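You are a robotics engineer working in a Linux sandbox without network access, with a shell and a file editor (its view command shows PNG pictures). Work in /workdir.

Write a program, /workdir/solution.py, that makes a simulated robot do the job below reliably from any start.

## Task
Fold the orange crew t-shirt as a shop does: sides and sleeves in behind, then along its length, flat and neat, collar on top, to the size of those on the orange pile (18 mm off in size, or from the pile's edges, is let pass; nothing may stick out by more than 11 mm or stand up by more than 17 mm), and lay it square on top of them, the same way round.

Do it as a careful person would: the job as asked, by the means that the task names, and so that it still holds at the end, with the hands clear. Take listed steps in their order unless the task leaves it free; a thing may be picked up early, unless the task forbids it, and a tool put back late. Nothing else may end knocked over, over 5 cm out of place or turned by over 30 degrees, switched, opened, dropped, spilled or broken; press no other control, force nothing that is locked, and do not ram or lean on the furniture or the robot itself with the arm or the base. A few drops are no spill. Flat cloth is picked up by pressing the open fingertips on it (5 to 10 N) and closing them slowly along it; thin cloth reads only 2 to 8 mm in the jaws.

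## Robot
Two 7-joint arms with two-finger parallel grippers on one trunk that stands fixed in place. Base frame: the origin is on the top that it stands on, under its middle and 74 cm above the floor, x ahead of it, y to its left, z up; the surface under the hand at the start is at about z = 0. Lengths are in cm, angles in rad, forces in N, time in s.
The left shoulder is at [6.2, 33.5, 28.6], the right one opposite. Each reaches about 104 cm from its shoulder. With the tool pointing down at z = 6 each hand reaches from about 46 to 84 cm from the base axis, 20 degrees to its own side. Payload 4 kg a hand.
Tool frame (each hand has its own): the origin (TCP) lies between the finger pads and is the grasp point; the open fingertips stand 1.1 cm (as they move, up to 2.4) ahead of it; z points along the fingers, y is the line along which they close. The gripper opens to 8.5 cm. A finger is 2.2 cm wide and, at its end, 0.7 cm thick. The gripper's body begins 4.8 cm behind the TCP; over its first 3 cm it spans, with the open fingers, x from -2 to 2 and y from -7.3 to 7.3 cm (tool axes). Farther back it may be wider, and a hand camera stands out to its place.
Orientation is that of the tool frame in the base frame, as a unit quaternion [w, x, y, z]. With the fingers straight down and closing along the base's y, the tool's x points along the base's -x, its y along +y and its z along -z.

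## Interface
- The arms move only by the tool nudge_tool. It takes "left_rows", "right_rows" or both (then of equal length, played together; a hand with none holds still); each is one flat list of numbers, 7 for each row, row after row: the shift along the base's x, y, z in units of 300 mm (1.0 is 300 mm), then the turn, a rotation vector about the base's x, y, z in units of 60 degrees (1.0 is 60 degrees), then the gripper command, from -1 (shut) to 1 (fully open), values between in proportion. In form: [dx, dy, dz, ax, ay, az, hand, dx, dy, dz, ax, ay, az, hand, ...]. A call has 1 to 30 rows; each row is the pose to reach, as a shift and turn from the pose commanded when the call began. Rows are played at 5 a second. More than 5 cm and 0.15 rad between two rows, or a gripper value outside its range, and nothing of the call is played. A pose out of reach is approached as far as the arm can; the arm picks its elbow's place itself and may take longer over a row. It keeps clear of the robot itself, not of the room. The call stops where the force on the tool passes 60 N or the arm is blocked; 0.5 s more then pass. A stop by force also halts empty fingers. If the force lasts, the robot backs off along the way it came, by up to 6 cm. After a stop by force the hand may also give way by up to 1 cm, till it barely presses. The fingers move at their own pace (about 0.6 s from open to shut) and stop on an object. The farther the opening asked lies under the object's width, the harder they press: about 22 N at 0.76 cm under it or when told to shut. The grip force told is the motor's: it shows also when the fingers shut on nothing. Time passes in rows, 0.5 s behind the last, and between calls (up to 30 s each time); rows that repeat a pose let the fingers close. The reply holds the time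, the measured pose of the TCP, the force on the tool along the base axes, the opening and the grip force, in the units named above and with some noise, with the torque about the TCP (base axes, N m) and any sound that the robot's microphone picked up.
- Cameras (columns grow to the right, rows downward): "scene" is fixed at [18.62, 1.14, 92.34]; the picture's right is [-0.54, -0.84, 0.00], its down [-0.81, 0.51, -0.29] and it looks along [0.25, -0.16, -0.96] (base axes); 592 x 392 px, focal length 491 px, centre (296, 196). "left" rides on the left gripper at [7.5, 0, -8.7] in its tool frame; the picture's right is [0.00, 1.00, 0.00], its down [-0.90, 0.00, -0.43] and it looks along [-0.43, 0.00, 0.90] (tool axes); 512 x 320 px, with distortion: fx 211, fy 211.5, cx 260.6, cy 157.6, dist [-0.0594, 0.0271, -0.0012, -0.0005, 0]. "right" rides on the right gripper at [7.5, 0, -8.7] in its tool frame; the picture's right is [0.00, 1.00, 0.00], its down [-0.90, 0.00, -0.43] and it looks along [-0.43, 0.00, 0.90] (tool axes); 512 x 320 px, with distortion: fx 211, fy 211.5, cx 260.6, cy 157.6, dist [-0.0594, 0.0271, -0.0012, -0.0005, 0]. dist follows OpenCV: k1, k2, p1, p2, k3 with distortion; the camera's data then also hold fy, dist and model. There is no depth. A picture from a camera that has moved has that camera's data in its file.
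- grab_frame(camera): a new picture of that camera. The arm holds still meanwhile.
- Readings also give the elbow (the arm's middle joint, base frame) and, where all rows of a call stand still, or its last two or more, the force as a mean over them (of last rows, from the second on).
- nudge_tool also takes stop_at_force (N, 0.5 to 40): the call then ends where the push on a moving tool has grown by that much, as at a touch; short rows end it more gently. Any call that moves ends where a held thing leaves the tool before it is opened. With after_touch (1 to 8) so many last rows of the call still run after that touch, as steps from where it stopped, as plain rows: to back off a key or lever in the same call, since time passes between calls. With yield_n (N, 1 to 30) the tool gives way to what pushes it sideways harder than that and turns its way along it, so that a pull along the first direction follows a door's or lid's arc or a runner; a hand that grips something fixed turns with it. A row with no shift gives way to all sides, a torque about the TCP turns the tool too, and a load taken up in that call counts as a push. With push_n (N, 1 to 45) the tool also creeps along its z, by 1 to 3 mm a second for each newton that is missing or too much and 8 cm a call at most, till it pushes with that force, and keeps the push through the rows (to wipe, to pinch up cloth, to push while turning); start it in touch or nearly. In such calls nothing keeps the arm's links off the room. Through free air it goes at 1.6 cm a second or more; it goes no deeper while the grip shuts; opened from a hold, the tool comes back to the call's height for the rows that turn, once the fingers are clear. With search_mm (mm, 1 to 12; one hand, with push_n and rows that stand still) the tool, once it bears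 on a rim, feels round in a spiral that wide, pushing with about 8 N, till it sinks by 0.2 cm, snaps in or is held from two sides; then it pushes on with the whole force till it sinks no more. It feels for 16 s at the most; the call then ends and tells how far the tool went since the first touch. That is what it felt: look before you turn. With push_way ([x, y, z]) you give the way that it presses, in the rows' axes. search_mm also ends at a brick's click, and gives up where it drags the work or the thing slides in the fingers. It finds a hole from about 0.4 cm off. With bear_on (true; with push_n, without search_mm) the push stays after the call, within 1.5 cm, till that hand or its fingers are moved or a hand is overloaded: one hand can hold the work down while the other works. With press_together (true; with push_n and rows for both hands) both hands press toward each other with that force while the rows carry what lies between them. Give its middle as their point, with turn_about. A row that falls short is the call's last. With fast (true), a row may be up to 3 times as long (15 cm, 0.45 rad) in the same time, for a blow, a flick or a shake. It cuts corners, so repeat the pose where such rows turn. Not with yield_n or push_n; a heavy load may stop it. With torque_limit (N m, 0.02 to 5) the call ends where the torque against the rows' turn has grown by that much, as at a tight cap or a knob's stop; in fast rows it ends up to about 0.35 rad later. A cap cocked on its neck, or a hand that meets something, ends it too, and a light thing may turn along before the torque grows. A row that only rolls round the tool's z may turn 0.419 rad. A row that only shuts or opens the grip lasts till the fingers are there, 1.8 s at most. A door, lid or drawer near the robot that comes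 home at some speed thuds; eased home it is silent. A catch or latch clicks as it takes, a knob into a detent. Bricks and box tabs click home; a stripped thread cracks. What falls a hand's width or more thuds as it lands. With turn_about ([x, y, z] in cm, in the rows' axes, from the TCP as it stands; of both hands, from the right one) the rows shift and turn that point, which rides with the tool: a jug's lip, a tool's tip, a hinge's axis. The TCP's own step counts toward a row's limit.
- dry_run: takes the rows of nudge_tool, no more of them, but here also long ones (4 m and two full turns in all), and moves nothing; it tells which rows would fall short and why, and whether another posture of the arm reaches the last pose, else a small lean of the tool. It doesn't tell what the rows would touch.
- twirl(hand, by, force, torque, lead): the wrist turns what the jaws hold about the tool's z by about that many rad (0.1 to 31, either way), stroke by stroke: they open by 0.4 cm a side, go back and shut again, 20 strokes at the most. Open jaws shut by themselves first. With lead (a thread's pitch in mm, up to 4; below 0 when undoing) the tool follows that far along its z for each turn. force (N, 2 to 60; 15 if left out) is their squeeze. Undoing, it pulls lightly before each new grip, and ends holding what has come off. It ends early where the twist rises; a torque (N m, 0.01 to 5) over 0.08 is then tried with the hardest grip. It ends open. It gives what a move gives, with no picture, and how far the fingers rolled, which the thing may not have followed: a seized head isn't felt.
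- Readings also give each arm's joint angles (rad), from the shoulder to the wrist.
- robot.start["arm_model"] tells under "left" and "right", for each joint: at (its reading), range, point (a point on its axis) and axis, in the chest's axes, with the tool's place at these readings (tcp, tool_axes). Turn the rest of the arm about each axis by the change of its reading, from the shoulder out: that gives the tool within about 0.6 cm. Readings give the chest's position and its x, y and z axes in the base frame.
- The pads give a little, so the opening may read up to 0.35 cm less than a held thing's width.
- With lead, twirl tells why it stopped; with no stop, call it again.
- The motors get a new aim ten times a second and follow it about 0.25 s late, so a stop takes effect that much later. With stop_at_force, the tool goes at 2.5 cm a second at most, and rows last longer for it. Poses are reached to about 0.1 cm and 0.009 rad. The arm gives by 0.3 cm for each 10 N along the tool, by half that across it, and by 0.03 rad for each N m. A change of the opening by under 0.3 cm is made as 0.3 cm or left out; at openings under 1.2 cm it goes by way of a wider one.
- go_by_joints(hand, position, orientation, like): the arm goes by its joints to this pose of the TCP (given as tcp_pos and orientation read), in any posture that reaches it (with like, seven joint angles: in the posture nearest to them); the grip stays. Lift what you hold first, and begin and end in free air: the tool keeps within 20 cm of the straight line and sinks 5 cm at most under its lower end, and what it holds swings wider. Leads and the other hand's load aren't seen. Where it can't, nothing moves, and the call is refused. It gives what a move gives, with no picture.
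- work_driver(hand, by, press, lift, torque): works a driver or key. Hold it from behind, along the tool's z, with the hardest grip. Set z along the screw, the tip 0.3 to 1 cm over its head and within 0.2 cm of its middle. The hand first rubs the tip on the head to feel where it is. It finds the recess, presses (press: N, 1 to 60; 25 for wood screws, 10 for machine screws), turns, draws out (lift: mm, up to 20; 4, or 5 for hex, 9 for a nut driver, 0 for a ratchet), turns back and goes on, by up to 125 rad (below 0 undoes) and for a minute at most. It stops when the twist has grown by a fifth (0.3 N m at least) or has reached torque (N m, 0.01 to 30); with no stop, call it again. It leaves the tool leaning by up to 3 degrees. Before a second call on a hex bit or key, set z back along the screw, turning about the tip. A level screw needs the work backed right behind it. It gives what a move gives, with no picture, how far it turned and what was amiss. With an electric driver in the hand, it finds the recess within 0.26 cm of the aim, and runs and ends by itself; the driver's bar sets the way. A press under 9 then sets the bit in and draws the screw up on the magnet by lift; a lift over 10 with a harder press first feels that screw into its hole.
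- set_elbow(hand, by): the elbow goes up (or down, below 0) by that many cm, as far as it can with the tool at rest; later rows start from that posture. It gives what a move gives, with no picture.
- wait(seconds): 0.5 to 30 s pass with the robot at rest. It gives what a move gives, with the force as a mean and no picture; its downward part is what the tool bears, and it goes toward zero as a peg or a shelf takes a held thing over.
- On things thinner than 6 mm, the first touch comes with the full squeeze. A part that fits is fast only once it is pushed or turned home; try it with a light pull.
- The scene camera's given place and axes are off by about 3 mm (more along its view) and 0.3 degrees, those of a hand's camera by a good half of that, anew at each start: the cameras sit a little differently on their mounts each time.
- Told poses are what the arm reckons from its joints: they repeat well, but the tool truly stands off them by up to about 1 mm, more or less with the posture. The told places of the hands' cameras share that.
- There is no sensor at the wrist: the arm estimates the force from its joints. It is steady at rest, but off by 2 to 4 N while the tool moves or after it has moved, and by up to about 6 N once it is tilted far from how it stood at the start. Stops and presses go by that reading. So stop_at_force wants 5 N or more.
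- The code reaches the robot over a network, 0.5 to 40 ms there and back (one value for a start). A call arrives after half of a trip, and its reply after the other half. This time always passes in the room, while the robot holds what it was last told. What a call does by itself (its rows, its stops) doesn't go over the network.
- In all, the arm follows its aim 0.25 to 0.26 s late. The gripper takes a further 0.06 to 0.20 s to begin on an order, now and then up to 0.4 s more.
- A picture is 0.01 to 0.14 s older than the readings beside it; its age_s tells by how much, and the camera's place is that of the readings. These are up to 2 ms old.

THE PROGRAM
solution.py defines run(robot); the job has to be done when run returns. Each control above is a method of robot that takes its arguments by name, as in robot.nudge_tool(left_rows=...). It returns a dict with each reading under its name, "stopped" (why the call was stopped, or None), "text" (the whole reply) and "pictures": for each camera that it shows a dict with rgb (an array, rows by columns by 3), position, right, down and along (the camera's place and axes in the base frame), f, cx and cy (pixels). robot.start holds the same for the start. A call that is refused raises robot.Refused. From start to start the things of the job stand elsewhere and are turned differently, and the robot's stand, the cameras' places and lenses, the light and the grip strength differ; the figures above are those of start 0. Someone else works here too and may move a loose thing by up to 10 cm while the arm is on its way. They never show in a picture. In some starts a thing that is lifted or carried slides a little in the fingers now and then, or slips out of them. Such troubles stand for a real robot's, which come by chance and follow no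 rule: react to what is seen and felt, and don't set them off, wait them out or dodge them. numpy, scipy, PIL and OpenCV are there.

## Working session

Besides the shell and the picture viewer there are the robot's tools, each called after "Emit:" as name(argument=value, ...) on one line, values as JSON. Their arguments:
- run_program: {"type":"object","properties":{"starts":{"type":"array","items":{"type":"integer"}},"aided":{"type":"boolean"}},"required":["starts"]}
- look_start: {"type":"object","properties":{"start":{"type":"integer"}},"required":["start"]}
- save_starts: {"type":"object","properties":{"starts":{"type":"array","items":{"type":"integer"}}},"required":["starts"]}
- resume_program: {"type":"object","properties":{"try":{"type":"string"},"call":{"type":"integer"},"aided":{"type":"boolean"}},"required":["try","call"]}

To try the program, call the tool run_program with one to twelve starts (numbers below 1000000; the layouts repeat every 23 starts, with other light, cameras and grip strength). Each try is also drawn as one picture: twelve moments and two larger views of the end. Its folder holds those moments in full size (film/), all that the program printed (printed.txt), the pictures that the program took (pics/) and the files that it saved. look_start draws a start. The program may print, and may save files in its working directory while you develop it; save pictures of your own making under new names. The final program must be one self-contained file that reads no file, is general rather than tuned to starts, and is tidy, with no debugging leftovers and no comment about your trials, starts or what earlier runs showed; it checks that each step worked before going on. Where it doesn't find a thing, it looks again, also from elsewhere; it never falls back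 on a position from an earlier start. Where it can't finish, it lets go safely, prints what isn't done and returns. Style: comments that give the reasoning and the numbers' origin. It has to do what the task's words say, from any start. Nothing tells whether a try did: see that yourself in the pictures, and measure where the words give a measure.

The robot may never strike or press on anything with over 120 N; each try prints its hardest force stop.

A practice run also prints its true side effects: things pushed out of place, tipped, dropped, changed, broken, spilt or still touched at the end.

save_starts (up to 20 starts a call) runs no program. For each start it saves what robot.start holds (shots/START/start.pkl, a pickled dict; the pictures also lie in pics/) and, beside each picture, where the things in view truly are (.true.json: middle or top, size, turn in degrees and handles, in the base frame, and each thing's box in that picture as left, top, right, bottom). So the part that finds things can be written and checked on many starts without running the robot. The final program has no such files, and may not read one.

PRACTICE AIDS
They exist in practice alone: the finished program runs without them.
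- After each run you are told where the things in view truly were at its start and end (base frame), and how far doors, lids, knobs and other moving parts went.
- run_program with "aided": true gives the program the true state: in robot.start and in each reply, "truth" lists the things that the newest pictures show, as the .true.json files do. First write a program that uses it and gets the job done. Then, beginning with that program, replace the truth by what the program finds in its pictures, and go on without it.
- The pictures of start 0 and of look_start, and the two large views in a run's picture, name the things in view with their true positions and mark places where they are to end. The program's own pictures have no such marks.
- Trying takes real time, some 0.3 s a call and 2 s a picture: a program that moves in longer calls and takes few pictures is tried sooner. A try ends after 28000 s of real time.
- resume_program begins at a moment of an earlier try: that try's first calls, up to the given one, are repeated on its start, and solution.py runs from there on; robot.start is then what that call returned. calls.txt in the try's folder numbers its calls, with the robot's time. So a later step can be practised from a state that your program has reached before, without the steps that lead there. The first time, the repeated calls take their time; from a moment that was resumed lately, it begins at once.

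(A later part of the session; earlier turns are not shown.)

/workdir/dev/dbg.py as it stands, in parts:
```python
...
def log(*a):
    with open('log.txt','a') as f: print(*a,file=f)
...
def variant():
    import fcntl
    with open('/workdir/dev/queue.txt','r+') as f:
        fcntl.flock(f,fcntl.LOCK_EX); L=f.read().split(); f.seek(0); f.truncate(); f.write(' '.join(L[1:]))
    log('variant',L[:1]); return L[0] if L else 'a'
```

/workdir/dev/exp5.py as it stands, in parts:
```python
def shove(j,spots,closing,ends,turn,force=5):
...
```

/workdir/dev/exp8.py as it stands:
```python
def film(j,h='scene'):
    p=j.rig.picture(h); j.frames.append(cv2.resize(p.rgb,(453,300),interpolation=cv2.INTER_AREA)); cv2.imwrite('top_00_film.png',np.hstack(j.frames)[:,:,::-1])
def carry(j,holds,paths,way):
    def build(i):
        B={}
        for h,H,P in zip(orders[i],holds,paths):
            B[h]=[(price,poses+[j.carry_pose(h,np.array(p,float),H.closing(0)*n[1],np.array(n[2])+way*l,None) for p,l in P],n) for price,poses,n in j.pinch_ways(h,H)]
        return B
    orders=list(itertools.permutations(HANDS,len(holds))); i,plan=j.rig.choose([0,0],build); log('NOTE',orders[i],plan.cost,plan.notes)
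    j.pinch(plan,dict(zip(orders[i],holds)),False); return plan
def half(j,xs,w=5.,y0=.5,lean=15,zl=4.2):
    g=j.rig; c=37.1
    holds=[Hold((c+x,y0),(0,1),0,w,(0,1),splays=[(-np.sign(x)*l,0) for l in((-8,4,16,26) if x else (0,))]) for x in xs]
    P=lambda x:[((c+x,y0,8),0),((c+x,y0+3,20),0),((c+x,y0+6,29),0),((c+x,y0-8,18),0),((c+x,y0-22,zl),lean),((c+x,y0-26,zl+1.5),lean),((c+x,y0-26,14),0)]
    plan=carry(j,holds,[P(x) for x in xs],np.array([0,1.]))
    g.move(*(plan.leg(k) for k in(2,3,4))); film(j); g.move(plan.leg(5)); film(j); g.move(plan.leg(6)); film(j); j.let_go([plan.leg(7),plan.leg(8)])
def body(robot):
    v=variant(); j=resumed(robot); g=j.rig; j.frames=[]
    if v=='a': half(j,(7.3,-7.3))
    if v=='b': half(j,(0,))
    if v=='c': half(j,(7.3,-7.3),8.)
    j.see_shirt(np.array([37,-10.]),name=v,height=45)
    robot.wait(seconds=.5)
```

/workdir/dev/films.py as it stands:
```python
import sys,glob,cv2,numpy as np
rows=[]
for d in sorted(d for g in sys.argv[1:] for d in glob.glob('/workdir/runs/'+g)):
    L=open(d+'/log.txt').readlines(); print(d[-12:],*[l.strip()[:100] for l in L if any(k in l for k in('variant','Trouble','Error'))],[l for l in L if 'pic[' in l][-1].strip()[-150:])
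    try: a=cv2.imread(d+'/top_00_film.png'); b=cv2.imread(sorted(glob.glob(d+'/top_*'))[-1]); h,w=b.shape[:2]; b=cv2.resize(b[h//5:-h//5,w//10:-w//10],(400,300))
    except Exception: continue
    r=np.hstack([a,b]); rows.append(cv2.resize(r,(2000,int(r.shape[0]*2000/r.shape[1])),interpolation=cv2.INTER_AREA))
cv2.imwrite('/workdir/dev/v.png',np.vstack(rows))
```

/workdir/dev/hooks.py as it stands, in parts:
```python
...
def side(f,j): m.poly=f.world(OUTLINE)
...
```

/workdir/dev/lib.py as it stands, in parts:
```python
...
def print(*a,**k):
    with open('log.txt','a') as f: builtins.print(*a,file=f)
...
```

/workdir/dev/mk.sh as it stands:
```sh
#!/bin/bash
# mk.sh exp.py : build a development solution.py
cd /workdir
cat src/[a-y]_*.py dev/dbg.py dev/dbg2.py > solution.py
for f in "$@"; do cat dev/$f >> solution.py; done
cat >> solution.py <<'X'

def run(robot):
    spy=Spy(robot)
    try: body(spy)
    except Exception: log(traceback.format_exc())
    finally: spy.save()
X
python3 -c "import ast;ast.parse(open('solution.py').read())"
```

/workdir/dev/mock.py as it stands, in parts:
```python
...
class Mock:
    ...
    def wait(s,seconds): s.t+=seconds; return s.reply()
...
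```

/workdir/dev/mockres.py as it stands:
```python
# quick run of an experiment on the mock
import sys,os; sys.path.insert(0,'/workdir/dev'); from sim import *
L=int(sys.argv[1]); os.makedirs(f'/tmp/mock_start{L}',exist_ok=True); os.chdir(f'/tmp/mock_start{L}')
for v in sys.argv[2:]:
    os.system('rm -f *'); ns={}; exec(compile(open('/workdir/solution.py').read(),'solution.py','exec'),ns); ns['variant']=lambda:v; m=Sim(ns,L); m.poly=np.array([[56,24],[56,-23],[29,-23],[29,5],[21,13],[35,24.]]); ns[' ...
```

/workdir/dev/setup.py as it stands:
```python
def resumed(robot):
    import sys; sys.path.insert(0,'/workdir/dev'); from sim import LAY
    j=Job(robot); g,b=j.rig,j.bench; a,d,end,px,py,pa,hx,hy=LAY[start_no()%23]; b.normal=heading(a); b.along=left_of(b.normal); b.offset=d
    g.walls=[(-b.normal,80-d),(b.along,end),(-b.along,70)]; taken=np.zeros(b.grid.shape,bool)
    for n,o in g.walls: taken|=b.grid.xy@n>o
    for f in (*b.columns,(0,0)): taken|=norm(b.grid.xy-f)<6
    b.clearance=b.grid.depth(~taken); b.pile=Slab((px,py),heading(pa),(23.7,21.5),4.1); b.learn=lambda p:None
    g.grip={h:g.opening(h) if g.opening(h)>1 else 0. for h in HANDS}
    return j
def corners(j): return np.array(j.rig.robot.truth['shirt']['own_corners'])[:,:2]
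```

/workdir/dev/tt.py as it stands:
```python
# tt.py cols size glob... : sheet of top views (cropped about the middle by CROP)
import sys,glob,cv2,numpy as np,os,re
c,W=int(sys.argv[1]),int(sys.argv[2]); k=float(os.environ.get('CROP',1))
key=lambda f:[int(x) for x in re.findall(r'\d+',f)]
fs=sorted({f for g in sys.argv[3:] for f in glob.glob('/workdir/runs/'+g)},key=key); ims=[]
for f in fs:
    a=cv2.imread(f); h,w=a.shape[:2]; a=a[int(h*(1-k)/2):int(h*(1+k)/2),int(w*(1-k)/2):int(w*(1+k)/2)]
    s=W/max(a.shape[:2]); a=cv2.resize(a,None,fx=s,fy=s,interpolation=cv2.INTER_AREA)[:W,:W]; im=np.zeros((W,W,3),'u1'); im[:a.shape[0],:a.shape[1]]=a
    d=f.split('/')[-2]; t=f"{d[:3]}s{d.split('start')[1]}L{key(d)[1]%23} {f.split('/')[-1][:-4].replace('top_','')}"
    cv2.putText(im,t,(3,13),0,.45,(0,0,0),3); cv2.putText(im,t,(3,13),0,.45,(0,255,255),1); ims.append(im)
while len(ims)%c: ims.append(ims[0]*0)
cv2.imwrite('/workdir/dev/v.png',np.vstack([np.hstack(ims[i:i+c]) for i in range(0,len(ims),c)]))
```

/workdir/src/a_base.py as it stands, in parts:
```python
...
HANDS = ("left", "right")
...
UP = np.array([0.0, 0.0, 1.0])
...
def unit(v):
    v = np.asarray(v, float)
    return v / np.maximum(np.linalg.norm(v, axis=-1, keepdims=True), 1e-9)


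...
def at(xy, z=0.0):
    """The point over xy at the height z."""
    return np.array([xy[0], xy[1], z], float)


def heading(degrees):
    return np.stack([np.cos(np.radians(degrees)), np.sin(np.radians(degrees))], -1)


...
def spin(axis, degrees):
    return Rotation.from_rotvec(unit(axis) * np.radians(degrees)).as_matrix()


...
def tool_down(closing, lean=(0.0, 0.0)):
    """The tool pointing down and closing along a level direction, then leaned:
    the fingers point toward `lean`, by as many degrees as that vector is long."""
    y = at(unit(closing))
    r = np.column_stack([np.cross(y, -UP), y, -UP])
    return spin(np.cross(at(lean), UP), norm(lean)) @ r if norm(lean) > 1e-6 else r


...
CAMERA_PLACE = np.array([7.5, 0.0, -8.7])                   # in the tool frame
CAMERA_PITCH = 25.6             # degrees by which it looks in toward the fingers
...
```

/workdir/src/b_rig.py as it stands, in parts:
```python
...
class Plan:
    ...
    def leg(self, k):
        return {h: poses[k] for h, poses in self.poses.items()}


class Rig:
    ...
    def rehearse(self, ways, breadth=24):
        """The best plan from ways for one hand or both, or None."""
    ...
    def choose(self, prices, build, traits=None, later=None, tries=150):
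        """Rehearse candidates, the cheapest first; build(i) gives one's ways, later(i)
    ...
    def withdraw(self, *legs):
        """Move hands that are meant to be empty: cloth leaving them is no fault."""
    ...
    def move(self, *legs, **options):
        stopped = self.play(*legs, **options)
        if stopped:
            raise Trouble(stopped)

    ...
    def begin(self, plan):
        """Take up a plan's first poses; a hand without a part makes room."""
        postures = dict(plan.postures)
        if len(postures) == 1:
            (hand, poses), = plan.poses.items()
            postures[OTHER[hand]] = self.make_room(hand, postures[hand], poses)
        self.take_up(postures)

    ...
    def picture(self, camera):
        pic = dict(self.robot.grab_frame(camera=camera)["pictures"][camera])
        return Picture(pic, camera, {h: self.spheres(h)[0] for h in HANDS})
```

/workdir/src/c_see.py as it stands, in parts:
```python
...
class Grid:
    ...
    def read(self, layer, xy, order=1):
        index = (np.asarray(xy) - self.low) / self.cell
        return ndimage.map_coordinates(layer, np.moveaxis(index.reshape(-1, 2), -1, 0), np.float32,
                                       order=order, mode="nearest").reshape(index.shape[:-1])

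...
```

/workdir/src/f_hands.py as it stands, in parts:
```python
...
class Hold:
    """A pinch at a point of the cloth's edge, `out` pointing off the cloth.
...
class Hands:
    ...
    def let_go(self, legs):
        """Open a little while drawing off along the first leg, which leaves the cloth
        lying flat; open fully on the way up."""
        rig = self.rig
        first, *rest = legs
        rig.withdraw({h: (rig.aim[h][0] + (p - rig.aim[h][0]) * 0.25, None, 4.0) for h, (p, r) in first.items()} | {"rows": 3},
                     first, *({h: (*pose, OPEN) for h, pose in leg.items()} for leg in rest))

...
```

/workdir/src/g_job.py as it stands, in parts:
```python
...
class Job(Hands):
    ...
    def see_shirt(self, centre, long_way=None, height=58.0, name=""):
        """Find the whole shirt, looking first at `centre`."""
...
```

View /workdir/dev/v.png

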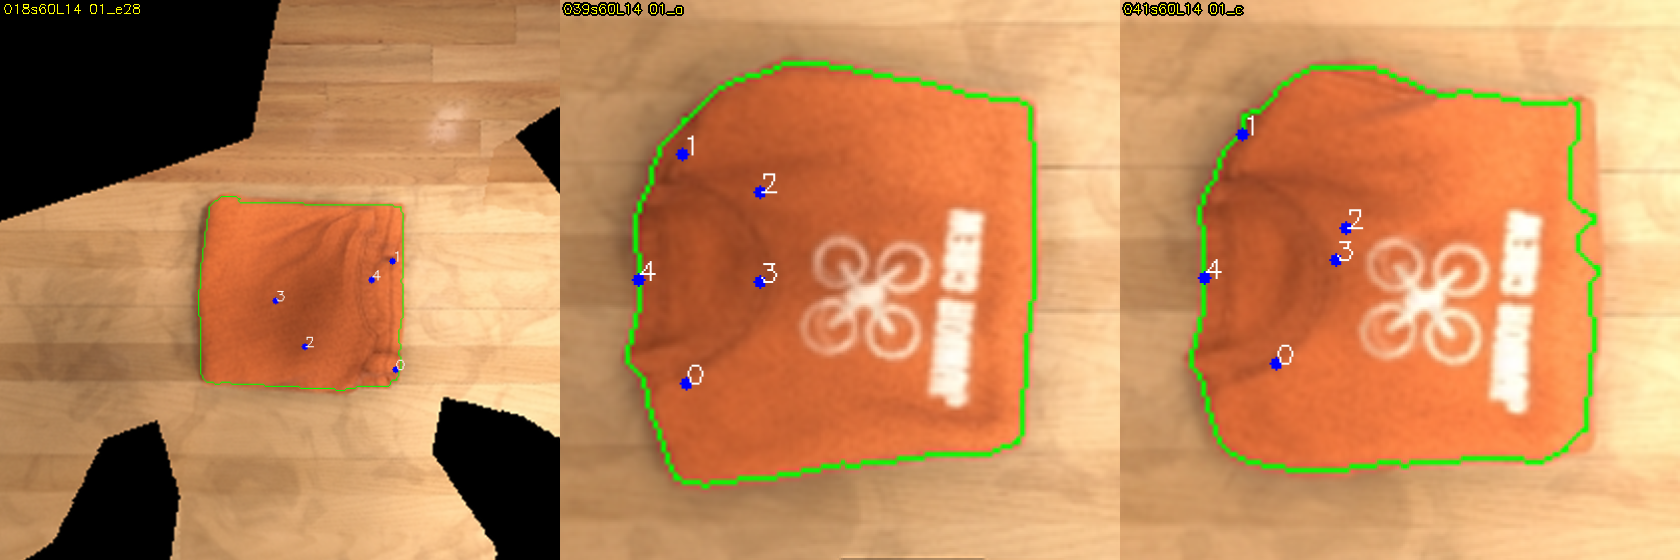

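```bash
cd /workdir; python3 - <<'X'
s=open('dev/exp8.py').read()
s=s[:s.index('def body')]
e5=open('dev/exp5.py').read(); s+=e5[:e5.index('def body')]
s+='''
def tuck(j,y0,h,T,w=8.,lean=15,zl=4.2,xs=(7.3,-7.3)):
    g=j.rig; c=37.1
    holds=[Hold((c+x,y0),(0,1),0,w,(0,1),splays=[(-np.sign(x)*l,0) for l in(-8,4,16,26)]) for x in xs]
    P=lambda x:[((c+x,y0-1,6),0),((c+x,y0-h*.7,h),0),((c+x,y0-T+h,h+1),0),((c+x,y0-T,zl),lean),((c+x,y0-T-4,zl+1.5),lean),((c+x,y0-T-4,14),0)]
    plan=carry(j,holds,[P(x) for x in xs],np.array([0,1.]))
    g.move(*(plan.leg(k) for k in(2,3))); film(j); g.move(plan.leg(4)); film(j); g.move(plan.leg(5)); film(j); j.let_go([plan.leg(6),plan.leg(7)])
def shop(j):
    g=j.rig; c=37.1; xs=(7.3,-7.3); y0=23.6
    holds=[Hold((c+x,y0),(0,1),3,5,splays=[(-np.sign(x)*l,0) for l in(-8,4,16,26)]) for x in xs]
    P=lambda x:[((c+x,20,8),0),((c+x,8,30),0),((c+x,0,48),0),((c+x,-16,34),0),((c+x,-23,26),0),((c+x,-14,20),0),((c+x,-4,10),0),((c+x,0,4.6),-10),((c+x,4,6),-10),((c+x,4,14),0)]
    plan=carry(j,holds,[P(x) for x in xs],np.array([0,1.]))
    g.move(*(plan.leg(k) for k in(2,3,4,5,6))); film(j); g.move(plan.leg(7)); film(j); g.move(plan.leg(8),plan.leg(9)); film(j); j.let_go([plan.leg(10),plan.leg(11)])
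def iron(j,x,z=.2):
    g=j.rig; r=tool_down((1,0)); ys=(20,-20)
    plan=g.rehearse({h:[(0,[(at((x,y),10),r),(at((x,y),2),r),(at((x,y/2),2),r)],None) for r in(tool_down((0,1)),tool_down((0,-1)))] for h,y in zip(HANDS,ys)}); g.begin(plan)
    for k in range(4):
        L=lambda z:{h:(at((x,y-np.sign(y)*k*3.6),z+2.2),None,3.) for h,y in zip(HANDS,ys)}
        g.move(L(3),L(1),L(z)|{'rows':3}); g.withdraw(L(3))
    g.withdraw(L(10))
def body(robot):
    v=variant(); j=resumed(robot); g=j.rig; j.frames=[]; c=np.array([37,-10.])
    if v in 'ef':
        shove(j,np.array([(37.1,14),(37.1,-12)]),np.array([1.,0]),np.array([(37.1,34),(37.1,8)]),0); j.see_shirt(np.array([37,20.]),name='shoved',height=45)
        y0=(corners(j)[:2,1].mean()+robot.truth['shirt']['neck'][1])/2-.4
        tuck(j,y0,*{'e':(9,46),'f':(15,42)}[v])
    if v=='g': shop(j)
    if v=='d':
        iron(j,46.3); iron(j,28); j.see_shirt(np.array([37,0.]),name='ironed',height=45); half(j,(7.3,-7.3),8.)
    j.see_shirt(c,name=v,height=45)
    robot.wait(seconds=.5)
'''
open('dev/exp8.py','w').write(s)
X
dev/mk.sh setup.py exp8.py; export OMP_NUM_THREADS=1; python3 dev/mockres.py 14 d g e; echo "e f g d" > dev/queue.txt
```

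```text
d SEE d area 1329 print 0 unseen 0.0 centre [42.   0.8]
#55 wait  t=86.7 real=0 l:[36.0, 12.8, 35.1] F[0, 0, 0] o8.5 r:[47.6, -11.2, 35.1] F[0, 0, 0] o8.5 
END real 4 sim 86.7

g SEE g area 1329 print 0 unseen 0.0 centre [42.   0.8]
#22 wait  t=31.7 real=0 l:[36.0, 12.8, 35.1] F[0, 0, 0] o8.5 r:[47.6, -11.2, 35.1] F[0, 0, 0] o8.5 
END real 3 sim 31.7

e Trouble: the arms do not reach

END real 10 sim 33.2
```

Emit:
resume_program(try="038_start60", call=109, aided=true)

```text
start 60: the program ran to its end; ended at 311 s after 35 calls; force stops 0; side effects: none; picture: runs/042_start60/film.png
truly, at the start (base frame, cm): orange crew t-shirt middle [39.8, 39.5, 3.0], its own corners (two of the hem, then the upper outer ends) [[47.7, 38.4, 0.2], [40.6, 42.5, 0.5], [40.0, 48.2, 0.1], [46.3, 31.3, 0.1]], the middle of its top edge [29.7, 40.8, 0.9], 18% lying open; folded orange t-shirt middle [35.8, 67.7, 3.1], turned 107.0 degrees; folded orange t-shirt middle [34.8, 66.4, 1.0], turned 105.0 degrees
truly, at the end (base frame, cm): orange crew t-shirt middle [36.9, -19.5, 1.4], its own corners (two of the hem, then the upper outer ends) [[34.3, -22.9, 0.2], [43.9, -23.1, 0.1], [34.4, -16.5, 1.4], [39.7, -14.2, 1.5]], the middle of its top edge [37.9, -5.3, 0.2], 29% lying open
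```

Emit:
resume_program(try="038_start60", call=109, aided=true)

```text
start 60: the program ran to its end; ended at 315 s after 35 calls; force stops 0; side effects: none; picture: runs/043_start60/film.png
truly, at the start (base frame, cm): orange crew t-shirt middle [39.8, 39.5, 3.0], its own corners (two of the hem, then the upper outer ends) [[47.7, 38.4, 0.2], [40.6, 42.5, 0.5], [40.0, 48.2, 0.1], [46.3, 31.3, 0.1]], the middle of its top edge [29.7, 40.8, 0.9], 18% lying open; folded orange t-shirt middle [35.8, 67.7, 3.1], turned 107.0 degrees; folded orange t-shirt middle [34.8, 66.4, 1.0], turned 105.0 degrees
truly, at the end (base frame, cm): orange crew t-shirt middle [36.8, -14.7, 1.4], its own corners (two of the hem, then the upper outer ends) [[33.4, -12.2, 0.1], [44.1, -13.6, 0.1], [36.6, -11.0, 0.9], [39.2, -9.9, 2.2]], the middle of its top edge [37.3, -1.7, 0.2], 30% lying open
```

Emit:
resume_program(try="038_start60", call=109, aided=true)

```text
start 60: the program ran to its end; ended at 280 s after 18 calls; force stops 0; side effects: none; picture: runs/044_start60/film.png
truly, at the start (base frame, cm): orange crew t-shirt middle [39.8, 39.5, 3.0], its own corners (two of the hem, then the upper outer ends) [[47.7, 38.4, 0.2], [40.6, 42.5, 0.5], [40.0, 48.2, 0.1], [46.3, 31.3, 0.1]], the middle of its top edge [29.7, 40.8, 0.9], 18% lying open; folded orange t-shirt middle [35.8, 67.7, 3.1], turned 107.0 degrees; folded orange t-shirt middle [34.8, 66.4, 1.0], turned 105.0 degrees
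truly, at the end (base frame, cm): orange crew t-shirt middle [35.5, -10.2, 1.4], its own corners (two of the hem, then the upper outer ends) [[22.4, 0.7, 0.9], [42.9, -2.7, 0.2], [43.3, -11.8, 0.5], [23.7, -13.3, 1.4]], the middle of its top edge [36.2, 1.6, 0.5], 34% lying open
```

Emit:
resume_program(try="038_start60", call=109, aided=true)

```text
start 60: the program ran to its end; ended at 330 s after 46 calls; force stops 0; side effects: none; picture: runs/045_start60/film.png
truly, at the start (base frame, cm): orange crew t-shirt middle [39.8, 39.5, 3.0], its own corners (two of the hem, then the upper outer ends) [[47.7, 38.4, 0.2], [40.6, 42.5, 0.5], [40.0, 48.2, 0.1], [46.3, 31.3, 0.1]], the middle of its top edge [29.7, 40.8, 0.9], 18% lying open; folded orange t-shirt middle [35.8, 67.7, 3.1], turned 107.0 degrees; folded orange t-shirt middle [34.8, 66.4, 1.0], turned 105.0 degrees
truly, at the end (base frame, cm): orange crew t-shirt middle [36.8, -14.0, 1.3], its own corners (two of the hem, then the upper outer ends) [[31.9, -3.9, 0.6], [46.7, -3.5, 1.5], [40.1, -9.5, 1.4], [37.9, -8.8, 1.4]], the middle of its top edge [37.5, -1.2, 0.5], 31% lying open
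```

```bash
cd /workdir; python3 dev/films.py '04[2345]*' >/dev/null; grep -h -E 'Trouble|WHY' runs/04[2345]*/log.txt; for r in 042 043 044 045; do grep -B1 '^SEE' runs/$r*/log.txt | grep pic | cut -c1-200; done; CROP=.85 python3 dev/tt.py 4 480 '04[2345]*/top_0[12]*'
```

```text
#16 pic[1] right  [[33.7, -2.5, 0.2], [43.9, -2.8, 0.2], [33.9, 30.3, 0.1], [39.2, 34.4, 1.4]] [37.3, 44.1, 0.2] 0.54 2.6
#34 pic[6] right  [[34.3, -22.9, 0.2], [43.9, -23.1, 0.1], [34.4, -16.5, 1.4], [39.7, -14.2, 1.5]] [37.9, -5.3, 0.2] 0.29 4.2
#16 pic[1] right  [[33.7, -2.5, 0.2], [43.9, -2.8, 0.2], [33.8, 30.3, 0.1], [39.1, 34.4, 1.4]] [37.3, 44.1, 0.2] 0.54 2.6
#34 pic[6] right  [[33.4, -12.2, 0.1], [44.1, -13.6, 0.1], [36.6, -11.0, 0.9], [39.2, -9.9, 2.2]] [37.3, -1.7, 0.2] 0.3 4.1
#17 pic[4] right  [[22.4, 0.7, 0.9], [42.9, -2.7, 0.2], [43.3, -11.8, 0.5], [23.7, -13.3, 1.4]] [36.2, 1.6, 0.5] 0.34 5.2
#27 pic[1] right  [[33.6, -22.2, 0.2], [43.8, -22.7, 0.2], [33.7, 10.4, 0.1], [38.9, 14.6, 1.6]] [37.1, 24.0, 0.2] 0.56 2.4
#45 pic[6] right  [[31.9, -3.9, 0.6], [46.7, -3.5, 1.5], [40.1, -9.5, 1.4], [37.9, -8.8, 1.4]] [37.5, -1.2, 0.5] 0.31 4.0
```

View /workdir/dev/v.png

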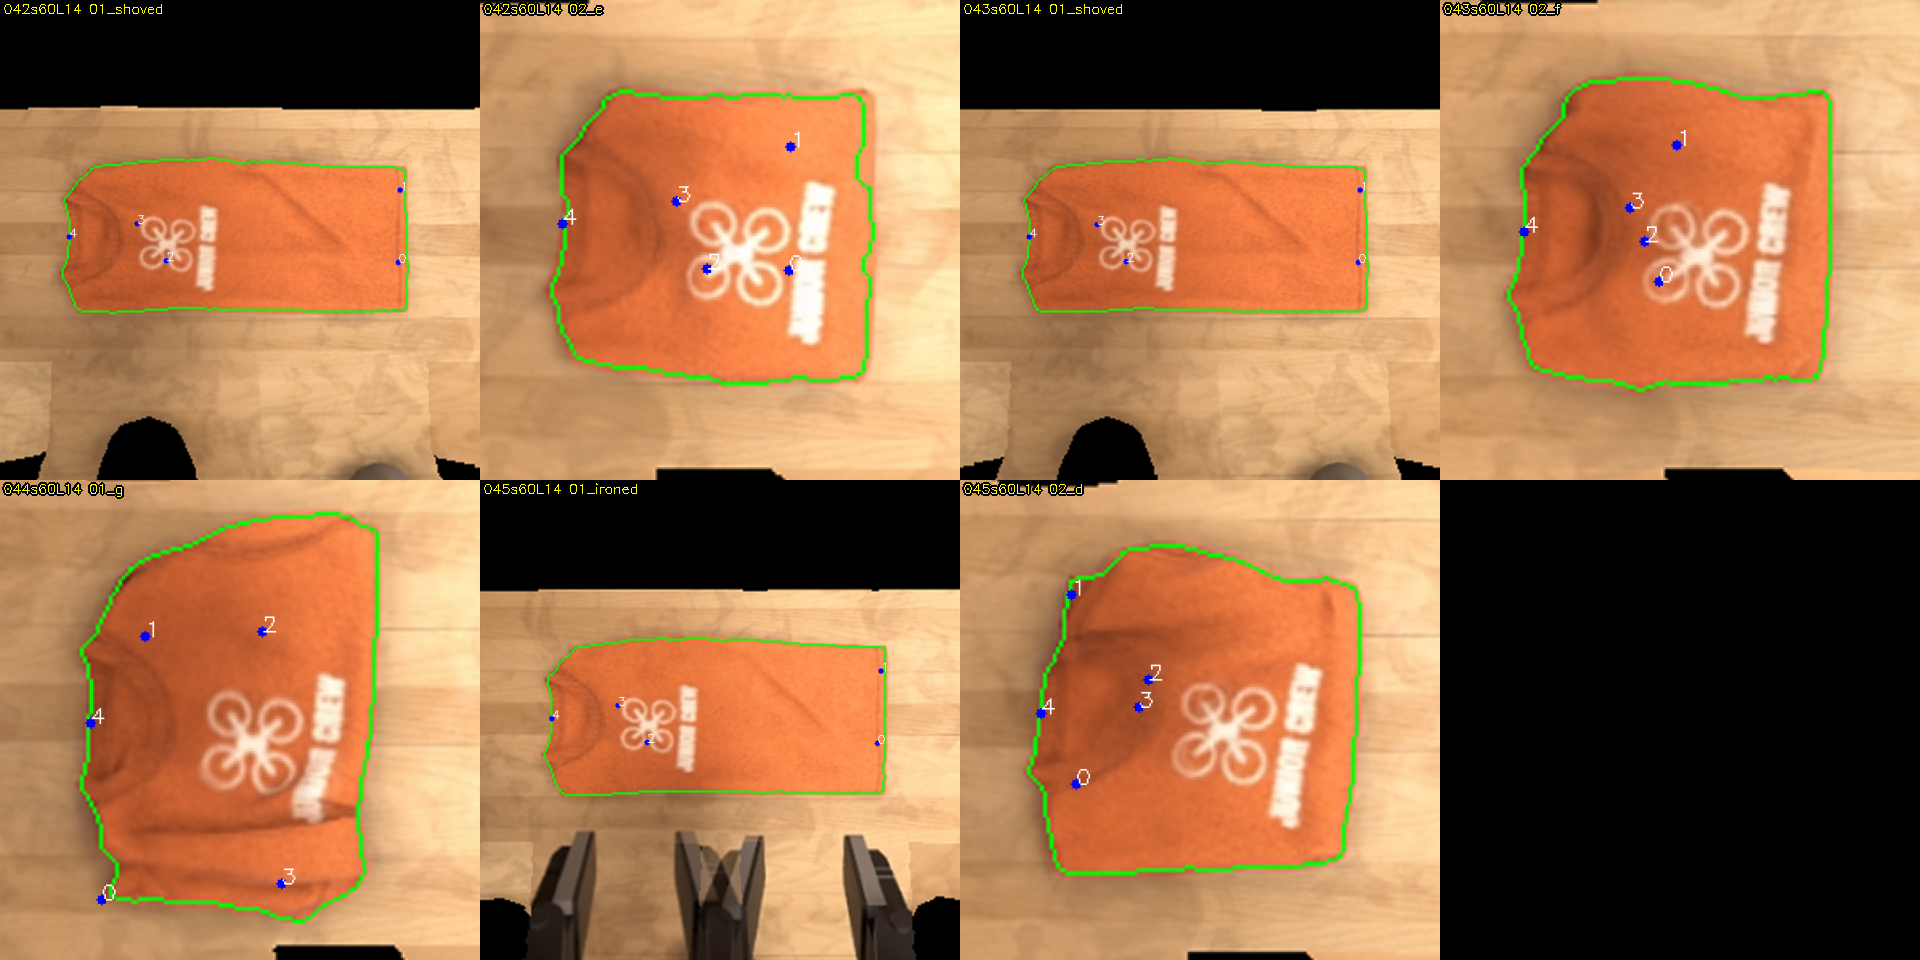

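```bash
cd /workdir; python3 - <<'X'
s=open('dev/exp8.py').read()
s=s[:s.index('def body')]
s+='''
def sideview(j,c,dirs=(-30,30),d=26,z=9):
    g=j.rig; ims=[]
    for a in dirs:
        u=heading(a)
        def ways(i):
            W=[]
            for dd,zz in((d,z),(d,z+3),(d,z+6),(d-5,z+6)):
                eye=at(c-u*dd,zz+4); sight=unit(at(c,2)-eye); right=unit(np.cross(sight,UP))
                for up in(15,25,35):
                    zt=spin(right,CAMERA_PITCH-up)@sight; zt=spin(right,-(CAMERA_PITCH+up-0))@sight; r=np.column_stack([np.cross(right,zt),right,zt])
                    p=eye-r@CAMERA_PLACE
                    if p[2]>4.5: W.append((zz/10+up/100,[(p+UP*12,r),(p,r)],None))
            return {HANDS[i]:W}
        try: i,plan=g.choose([0,0],ways)
        except Trouble: continue
        g.begin(plan); g.move(plan.leg(1)); ims.append(g.picture(HANDS[i]).rgb[:200]); g.move(plan.leg(0))
    if ims: cv2.imwrite('side.png',np.hstack(ims)[:,:,::-1])
def fast(j,y0,pts,w=8.,lean=15,zl=4.2,xs=(7.3,-7.3),quick=True):
    g=j.rig; c=37.1; T=pts[-1][0]
    holds=[Hold((c+x,y0),(0,1),0,w,(0,1),splays=[(-np.sign(x)*l,0) for l in(-8,4,16,26)]) for x in xs]
    P=lambda x:[((c+x,y0,5.5),0)]+[((c+x,y0-a,b),0) for a,b in pts]+[((c+x,y0-T-3,zl),lean),((c+x,y0-T-7,zl+1.5),lean),((c+x,y0-T-7,14),0)]
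    plan=carry(j,holds,[P(x) for x in xs],np.array([0,1.])); n=3+len(pts)
    g.move(plan.leg(2)); g.move(*(plan.leg(k) for k in range(3,n)),fast=quick); film(j); g.move(plan.leg(n)); j.let_go([plan.leg(n+1),plan.leg(n+2)])
def body(robot):
    v=variant(); j=resumed(robot); g=j.rig; j.frames=[]; c=np.array([37,-12.]); y0=20.3
    if v=='a': fast(j,y0,[(9,15),(20,21),(32,15),(42,7)])
    if v=='b': fast(j,y0,[(10,12),(23,16),(37,14),(44,7)])
    if v=='c': fast(j,y0,[(3,17),(12,25),(25,18),(36,7)])
    if v=='d': fast(j,y0,[(9,15),(18,22),(28,17),(39,7)],quick=False)
    c=j.see_shirt(c,name=v,height=45).centre; sideview(j,c)
    robot.wait(seconds=.5)
'''
open('dev/exp8.py','w').write(s)
X
dev/mk.sh setup.py exp8.py; export OMP_NUM_THREADS=1; python3 dev/mockres.py 14 a b c d; grep -c . /tmp/mock_start14/log.txt; ls /tmp/mock_start14; echo "a b c d" > dev/queue.txt; grep -n . runs/042*/calls.txt | sed -n '118,128p'
```

```text
a #30 nudge  t=61.8 real=0 l:[16.1, -14.1, 17.2] F[0, 0, 0] o8.5 
#31 wait  t=62.3 real=0 l:[16.1, -14.1, 17.2] F[0, 0, 0] o8.5 r:[45.5, -47.4, 35.0] F[0, 0, 0] o8.5 
END real 2 sim 62.3

b #30 nudge  t=61.8 real=0 l:[16.1, -14.1, 17.2] F[0, 0, 0] o8.5 
#31 wait  t=62.3 real=0 l:[16.1, -14.1, 17.2] F[0, 0, 0] o8.5 r:[45.5, -47.4, 35.0] F[0, 0, 0] o8.5 
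END real 2 sim 62.3

c #30 nudge  t=61.4 real=0 l:[16.1, -14.1, 17.2] F[0, 0, 0] o8.5 
#31 wait  t=61.9 real=0 l:[16.1, -14.1, 17.2] F[0, 0, 0] o8.5 r:[45.5, -47.4, 35.0] F[0, 0, 0] o8.5 
END real 3 sim 61.9

d #30 nudge  t=63.5 real=0 l:[16.1, -14.1, 17.2] F[0, 0, 0] o8.5 
#31 wait  t=64.0 real=0 l:[16.1, -14.1, 17.2] F[0, 0, 0] o8.5 r:[45.5, -47.4, 35.0] F[0, 0, 0] o8.5 
END real 3 sim 64.0

34
log.txt
pics.pkl
side.png
states.pkl
top_00_film.png
top_01_d.png
118:118 257.9 s nudge_tool
119:119 258.6 s nudge_tool
120:120 263.1 s nudge_tool
121:121 264.4 s nudge_tool
122:122 269.8 s go_by_joints
123:123 274.2 s go_by_joints
124:124 274.2 s grab_frame
125:125 274.2 s grab_frame
126:126 278.5 s go_by_joints
127:127 287.4 s go_by_joints
128:128 289.1 s nudge_tool
```

Emit:
resume_program(try="042_start60", call=123, aided=true)

```text
start 60: the program ran to its end; ended at 322 s after 22 calls; force stops 0; side effects: none; picture: runs/046_start60/film.png
truly, at the start (base frame, cm): orange crew t-shirt middle [39.8, 39.5, 3.0], its own corners (two of the hem, then the upper outer ends) [[47.7, 38.4, 0.2], [40.6, 42.5, 0.5], [40.0, 48.2, 0.1], [46.3, 31.3, 0.1]], the middle of its top edge [29.7, 40.8, 0.9], 18% lying open; folded orange t-shirt middle [35.8, 67.7, 3.1], turned 107.0 degrees; folded orange t-shirt middle [34.8, 66.4, 1.0], turned 105.0 degrees
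truly, at the end (base frame, cm): orange crew t-shirt middle [36.9, -17.1, 1.2], its own corners (two of the hem, then the upper outer ends) [[32.5, -6.3, 0.3], [45.2, -6.7, 1.1], [38.9, -12.9, 0.5], [38.8, -12.6, 1.4]], the middle of its top edge [37.0, -4.1, 0.6], 31% lying open
```

Emit:
resume_program(try="042_start60", call=123, aided=true)

```text
start 60: the program ran to its end; ended at 320 s after 22 calls; force stops 0; side effects: none; picture: runs/047_start60/film.png
truly, at the start (base frame, cm): orange crew t-shirt middle [39.8, 39.5, 3.0], its own corners (two of the hem, then the upper outer ends) [[47.7, 38.4, 0.2], [40.6, 42.5, 0.5], [40.0, 48.2, 0.1], [46.3, 31.3, 0.1]], the middle of its top edge [29.7, 40.8, 0.9], 18% lying open; folded orange t-shirt middle [35.8, 67.7, 3.1], turned 107.0 degrees; folded orange t-shirt middle [34.8, 66.4, 1.0], turned 105.0 degrees
truly, at the end (base frame, cm): orange crew t-shirt middle [37.0, -19.7, 1.4], its own corners (two of the hem, then the upper outer ends) [[33.1, -17.1, 0.1], [44.2, -19.1, 0.1], [36.9, -15.8, 1.0], [39.6, -15.4, 2.5]], the middle of its top edge [37.8, -6.8, 0.2], 30% lying open
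```

Emit:
resume_program(try="042_start60", call=123, aided=true)

```text
start 60: the program ran to its end; ended at 318 s after 21 calls; force stops 0; side effects: none; picture: runs/048_start60/film.png
truly, at the start (base frame, cm): orange crew t-shirt middle [39.8, 39.5, 3.0], its own corners (two of the hem, then the upper outer ends) [[47.7, 38.4, 0.2], [40.6, 42.5, 0.5], [40.0, 48.2, 0.1], [46.3, 31.3, 0.1]], the middle of its top edge [29.7, 40.8, 0.9], 18% lying open; folded orange t-shirt middle [35.8, 67.7, 3.1], turned 107.0 degrees; folded orange t-shirt middle [34.8, 66.4, 1.0], turned 105.0 degrees
truly, at the end (base frame, cm): orange crew t-shirt middle [36.9, -10.8, 1.2], its own corners (two of the hem, then the upper outer ends) [[31.2, -1.3, 0.7], [44.8, -0.2, 1.1], [41.1, -4.8, 1.0], [38.5, -6.8, 1.2]], the middle of its top edge [37.3, 2.3, 0.2], 32% lying open
```

Emit:
resume_program(try="042_start60", call=123, aided=true)

```text
start 60: the program ran to its end; ended at 316 s after 21 calls; force stops 0; side effects: none; picture: runs/049_start60/film.png
truly, at the start (base frame, cm): orange crew t-shirt middle [39.8, 39.5, 3.0], its own corners (two of the hem, then the upper outer ends) [[47.7, 38.4, 0.2], [40.6, 42.5, 0.5], [40.0, 48.2, 0.1], [46.3, 31.3, 0.1]], the middle of its top edge [29.7, 40.8, 0.9], 18% lying open; folded orange t-shirt middle [35.8, 67.7, 3.1], turned 107.0 degrees; folded orange t-shirt middle [34.8, 66.4, 1.0], turned 105.0 degrees
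truly, at the end (base frame, cm): orange crew t-shirt middle [36.7, -14.0, 1.2], its own corners (two of the hem, then the upper outer ends) [[31.6, -3.2, 0.2], [44.6, -3.2, 1.1], [38.6, -9.8, 0.5], [38.5, -9.4, 1.4]], the middle of its top edge [36.7, -1.1, 0.5], 31% lying open
```

```bash
cd /workdir; cat > dev/pk.py <<'X'
import sys,glob,cv2,numpy as np
rows=[]
for d in sorted(d for g in sys.argv[1:] for d in glob.glob('/workdir/runs/'+g)):
    L=open(d+'/log.txt').readlines(); print(d[-12:],*[l.strip()[:100] for l in L if any(k in l for k in('variant','Trouble','Error'))],[l for l in L if 'pic[' in l][-1].strip()[-120:])
    try: b=cv2.imread(sorted(glob.glob(d+'/top_*'))[-1]); h,w=b.shape[:2]; b=b[h//2-130:h//2+130,w//2-130:w//2+130].copy()
    except Exception: continue
    for x in(130-98,130+98): b[::4,x]=255
    for y in(130-86,130+86): b[y,::4]=255
    a=cv2.imread(d+'/side.png'); a=np.zeros((200,1024,3),'u1') if a is None else a
    a=np.hstack([a,np.zeros((200,1024-a.shape[1],3),'u1')]); rows.append(np.hstack([b,cv2.resize(a,(1331,260))]))
cv2.imwrite('/workdir/dev/v.png',np.vstack(rows))
X
python3 dev/pk.py '04[6789]*'; grep -h '^#[5-8] ' runs/04[6789]*/log.txt | cut -c1-170
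```

```text
/046_start60 variant ['a'] raise Trouble(str(why)) <run_path>.Trouble: it found no way there; nothing moved 9 pic[3] left  [[32.5, -6.3, 0.3], [45.2, -6.7, 1.1], [38.9, -12.9, 0.5], [38.8, -12.6, 1.4]] [37.0, -4.1, 0.6] 0.31 3.7
/047_start60 variant ['b'] raise Trouble(str(why)) <run_path>.Trouble: it found no way there; nothing moved  pic[3] left  [[33.1, -17.1, 0.1], [44.2, -19.1, 0.1], [36.9, -15.8, 1.0], [39.6, -15.4, 2.5]] [37.8, -6.8, 0.2] 0.3 3.9
/048_start60 variant ['c'] raise Trouble(str(why)) <run_path>.Trouble: it found no way there; nothing moved #19 pic[3] left  [[31.2, -1.3, 0.7], [44.8, -0.2, 1.1], [41.1, -4.8, 1.0], [38.5, -6.8, 1.2]] [37.3, 2.3, 0.2] 0.32 3.6
/049_start60 variant ['d'] raise Trouble(str(why)) <run_path>.Trouble: it found no way there; nothing moved #19 pic[3] left  [[31.6, -3.2, 0.2], [44.6, -3.2, 1.1], [38.6, -9.8, 0.5], [38.5, -9.4, 1.4]] [36.7, -1.1, 0.5] 0.31 4.0
#5 nudge  t=291.8 real=4 l:[44.4, 20.3, 5.5] F[-1.4, 2.8, -1.5] o0.67 r:[29.8, 20.3, 5.5] F[0.1, 1.4, -1.2] o0.88 
#6 nudge  t=294.1 real=14 l:[44.4, -21.7, 7.0] F[0.2, 2.1, -0.7] o0.67 r:[29.8, -21.7, 7.0] F[0.0, 3.1, 0.8] o0.88 
#7 pic[0] scene  [[31.9, -5.0, 0.4], [44.6, -5.2, 1.1], [38.5, -11.3, 0.5], [38.3, -10.9, 1.4]] [35.9, -2.1, 0.2] 0.27 7.7
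#8 nudge  t=296.0 real=12 l:[44.4, -24.7, 4.2] F[-0.4, 1.7, 0.3] o0.67 r:[29.9, -24.7, 4.2] F[-0.5, 1.9, 3.0] o0.88 
#5 nudge  t=291.2 real=5 l:[44.4, 20.3, 5.5] F[1.2, 0.9, 0.5] o0.8 r:[29.8, 20.4, 5.6] F[0.7, 2.0, 1.5] o0.88 
#6 nudge  t=293.9 real=22 l:[44.5, -23.7, 7.0] F[-0.1, 2.8, -1.7] o0.8 r:[29.8, -23.8, 7.0] F[-0.2, 1.8, 0.5] o0.88 
#7 pic[0] scene  [[32.9, -15.7, 0.1], [43.9, -17.3, 0.2], [36.4, -14.2, 1.0], [39.0, -13.4, 2.5]] [36.7, -4.4, 0.2] 0.26 7.7
#8 nudge  t=295.0 real=9 l:[44.5, -26.7, 4.3] F[-0.4, 2.1, 0.0] o0.8 r:[29.8, -26.7, 4.2] F[1.3, 2.9, 2.1] o0.88 
#5 nudge  t=292.3 real=6 l:[44.4, 20.3, 5.5] F[0.8, 2.1, -1.3] o0.71 r:[29.8, 20.2, 5.4] F[1.4, 3.4, 0.3] o0.88 
#6 nudge  t=295.1 real=21 l:[44.5, -15.7, 7.0] F[0.9, 3.3, -0.7] o0.71 r:[29.8, -15.6, 7.0] F[0.2, 0.2, 1.3] o0.88 
#7 pic[0] scene  [[30.8, 0.3, 0.6], [44.7, 1.0, 1.0], [40.9, -3.4, 0.9], [38.2, -4.6, 1.3]] [36.6, 4.4, 0.2] 0.27 7.9
#8 nudge  t=296.8 real=14 l:[44.5, -18.7, 4.2] F[1.3, 2.8, 0.7] o0.71 r:[29.9, -18.7, 4.2] F[-1.3, 3.7, 0.9] o0.88 
#5 nudge  t=291.1 real=6 l:[44.4, 20.3, 5.6] F[1.6, 0.8, 0.8] o0.8 r:[29.8, 20.3, 5.6] F[0.1, 1.4, 2.1] o0.84 
#6 nudge  t=295.0 real=24 l:[44.4, -18.7, 7.0] F[0.4, 2.3, -0.8] o0.8 r:[29.8, -18.7, 7.0] F[0.9, 1.5, 0.8] o0.84 
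#7 pic[0] scene  [[31.5, -1.7, 0.2], [44.6, -2.2, 0.9], [38.3, -8.2, 0.5], [38.3, -7.8, 1.4]] [36.1, 1.1, 0.2] 0.27 7.9
#8 nudge  t=296.7 real=13 l:[44.4, -21.7, 4.2] F[0.4, 2.0, 2.3] o0.8 r:[29.9, -21.7, 4.2] F[-1.2, 1.9, 2.0] o0.84 [ WARN:0@0.020] global loadsave.cpp:275 findDecoder imread_('/workdir/runs/046_start60/side.png'): can't open/read file: check file path/integrity
[ WARN:0@0.028] global loadsave.cpp:275 findDecoder imread_('/workdir/runs/047_start60/side.png'): can't open/read file: check file path/integrity
[ WARN:0@0.034] global loadsave.cpp:275 findDecoder imread_('/workdir/runs/048_start60/side.png'): can't open/read file: check file path/integrity
[ WARN:0@0.042] global loadsave.cpp:275 findDecoder imread_('/workdir/runs/049_start60/side.png'): can't open/read file: check file path/integrity
```

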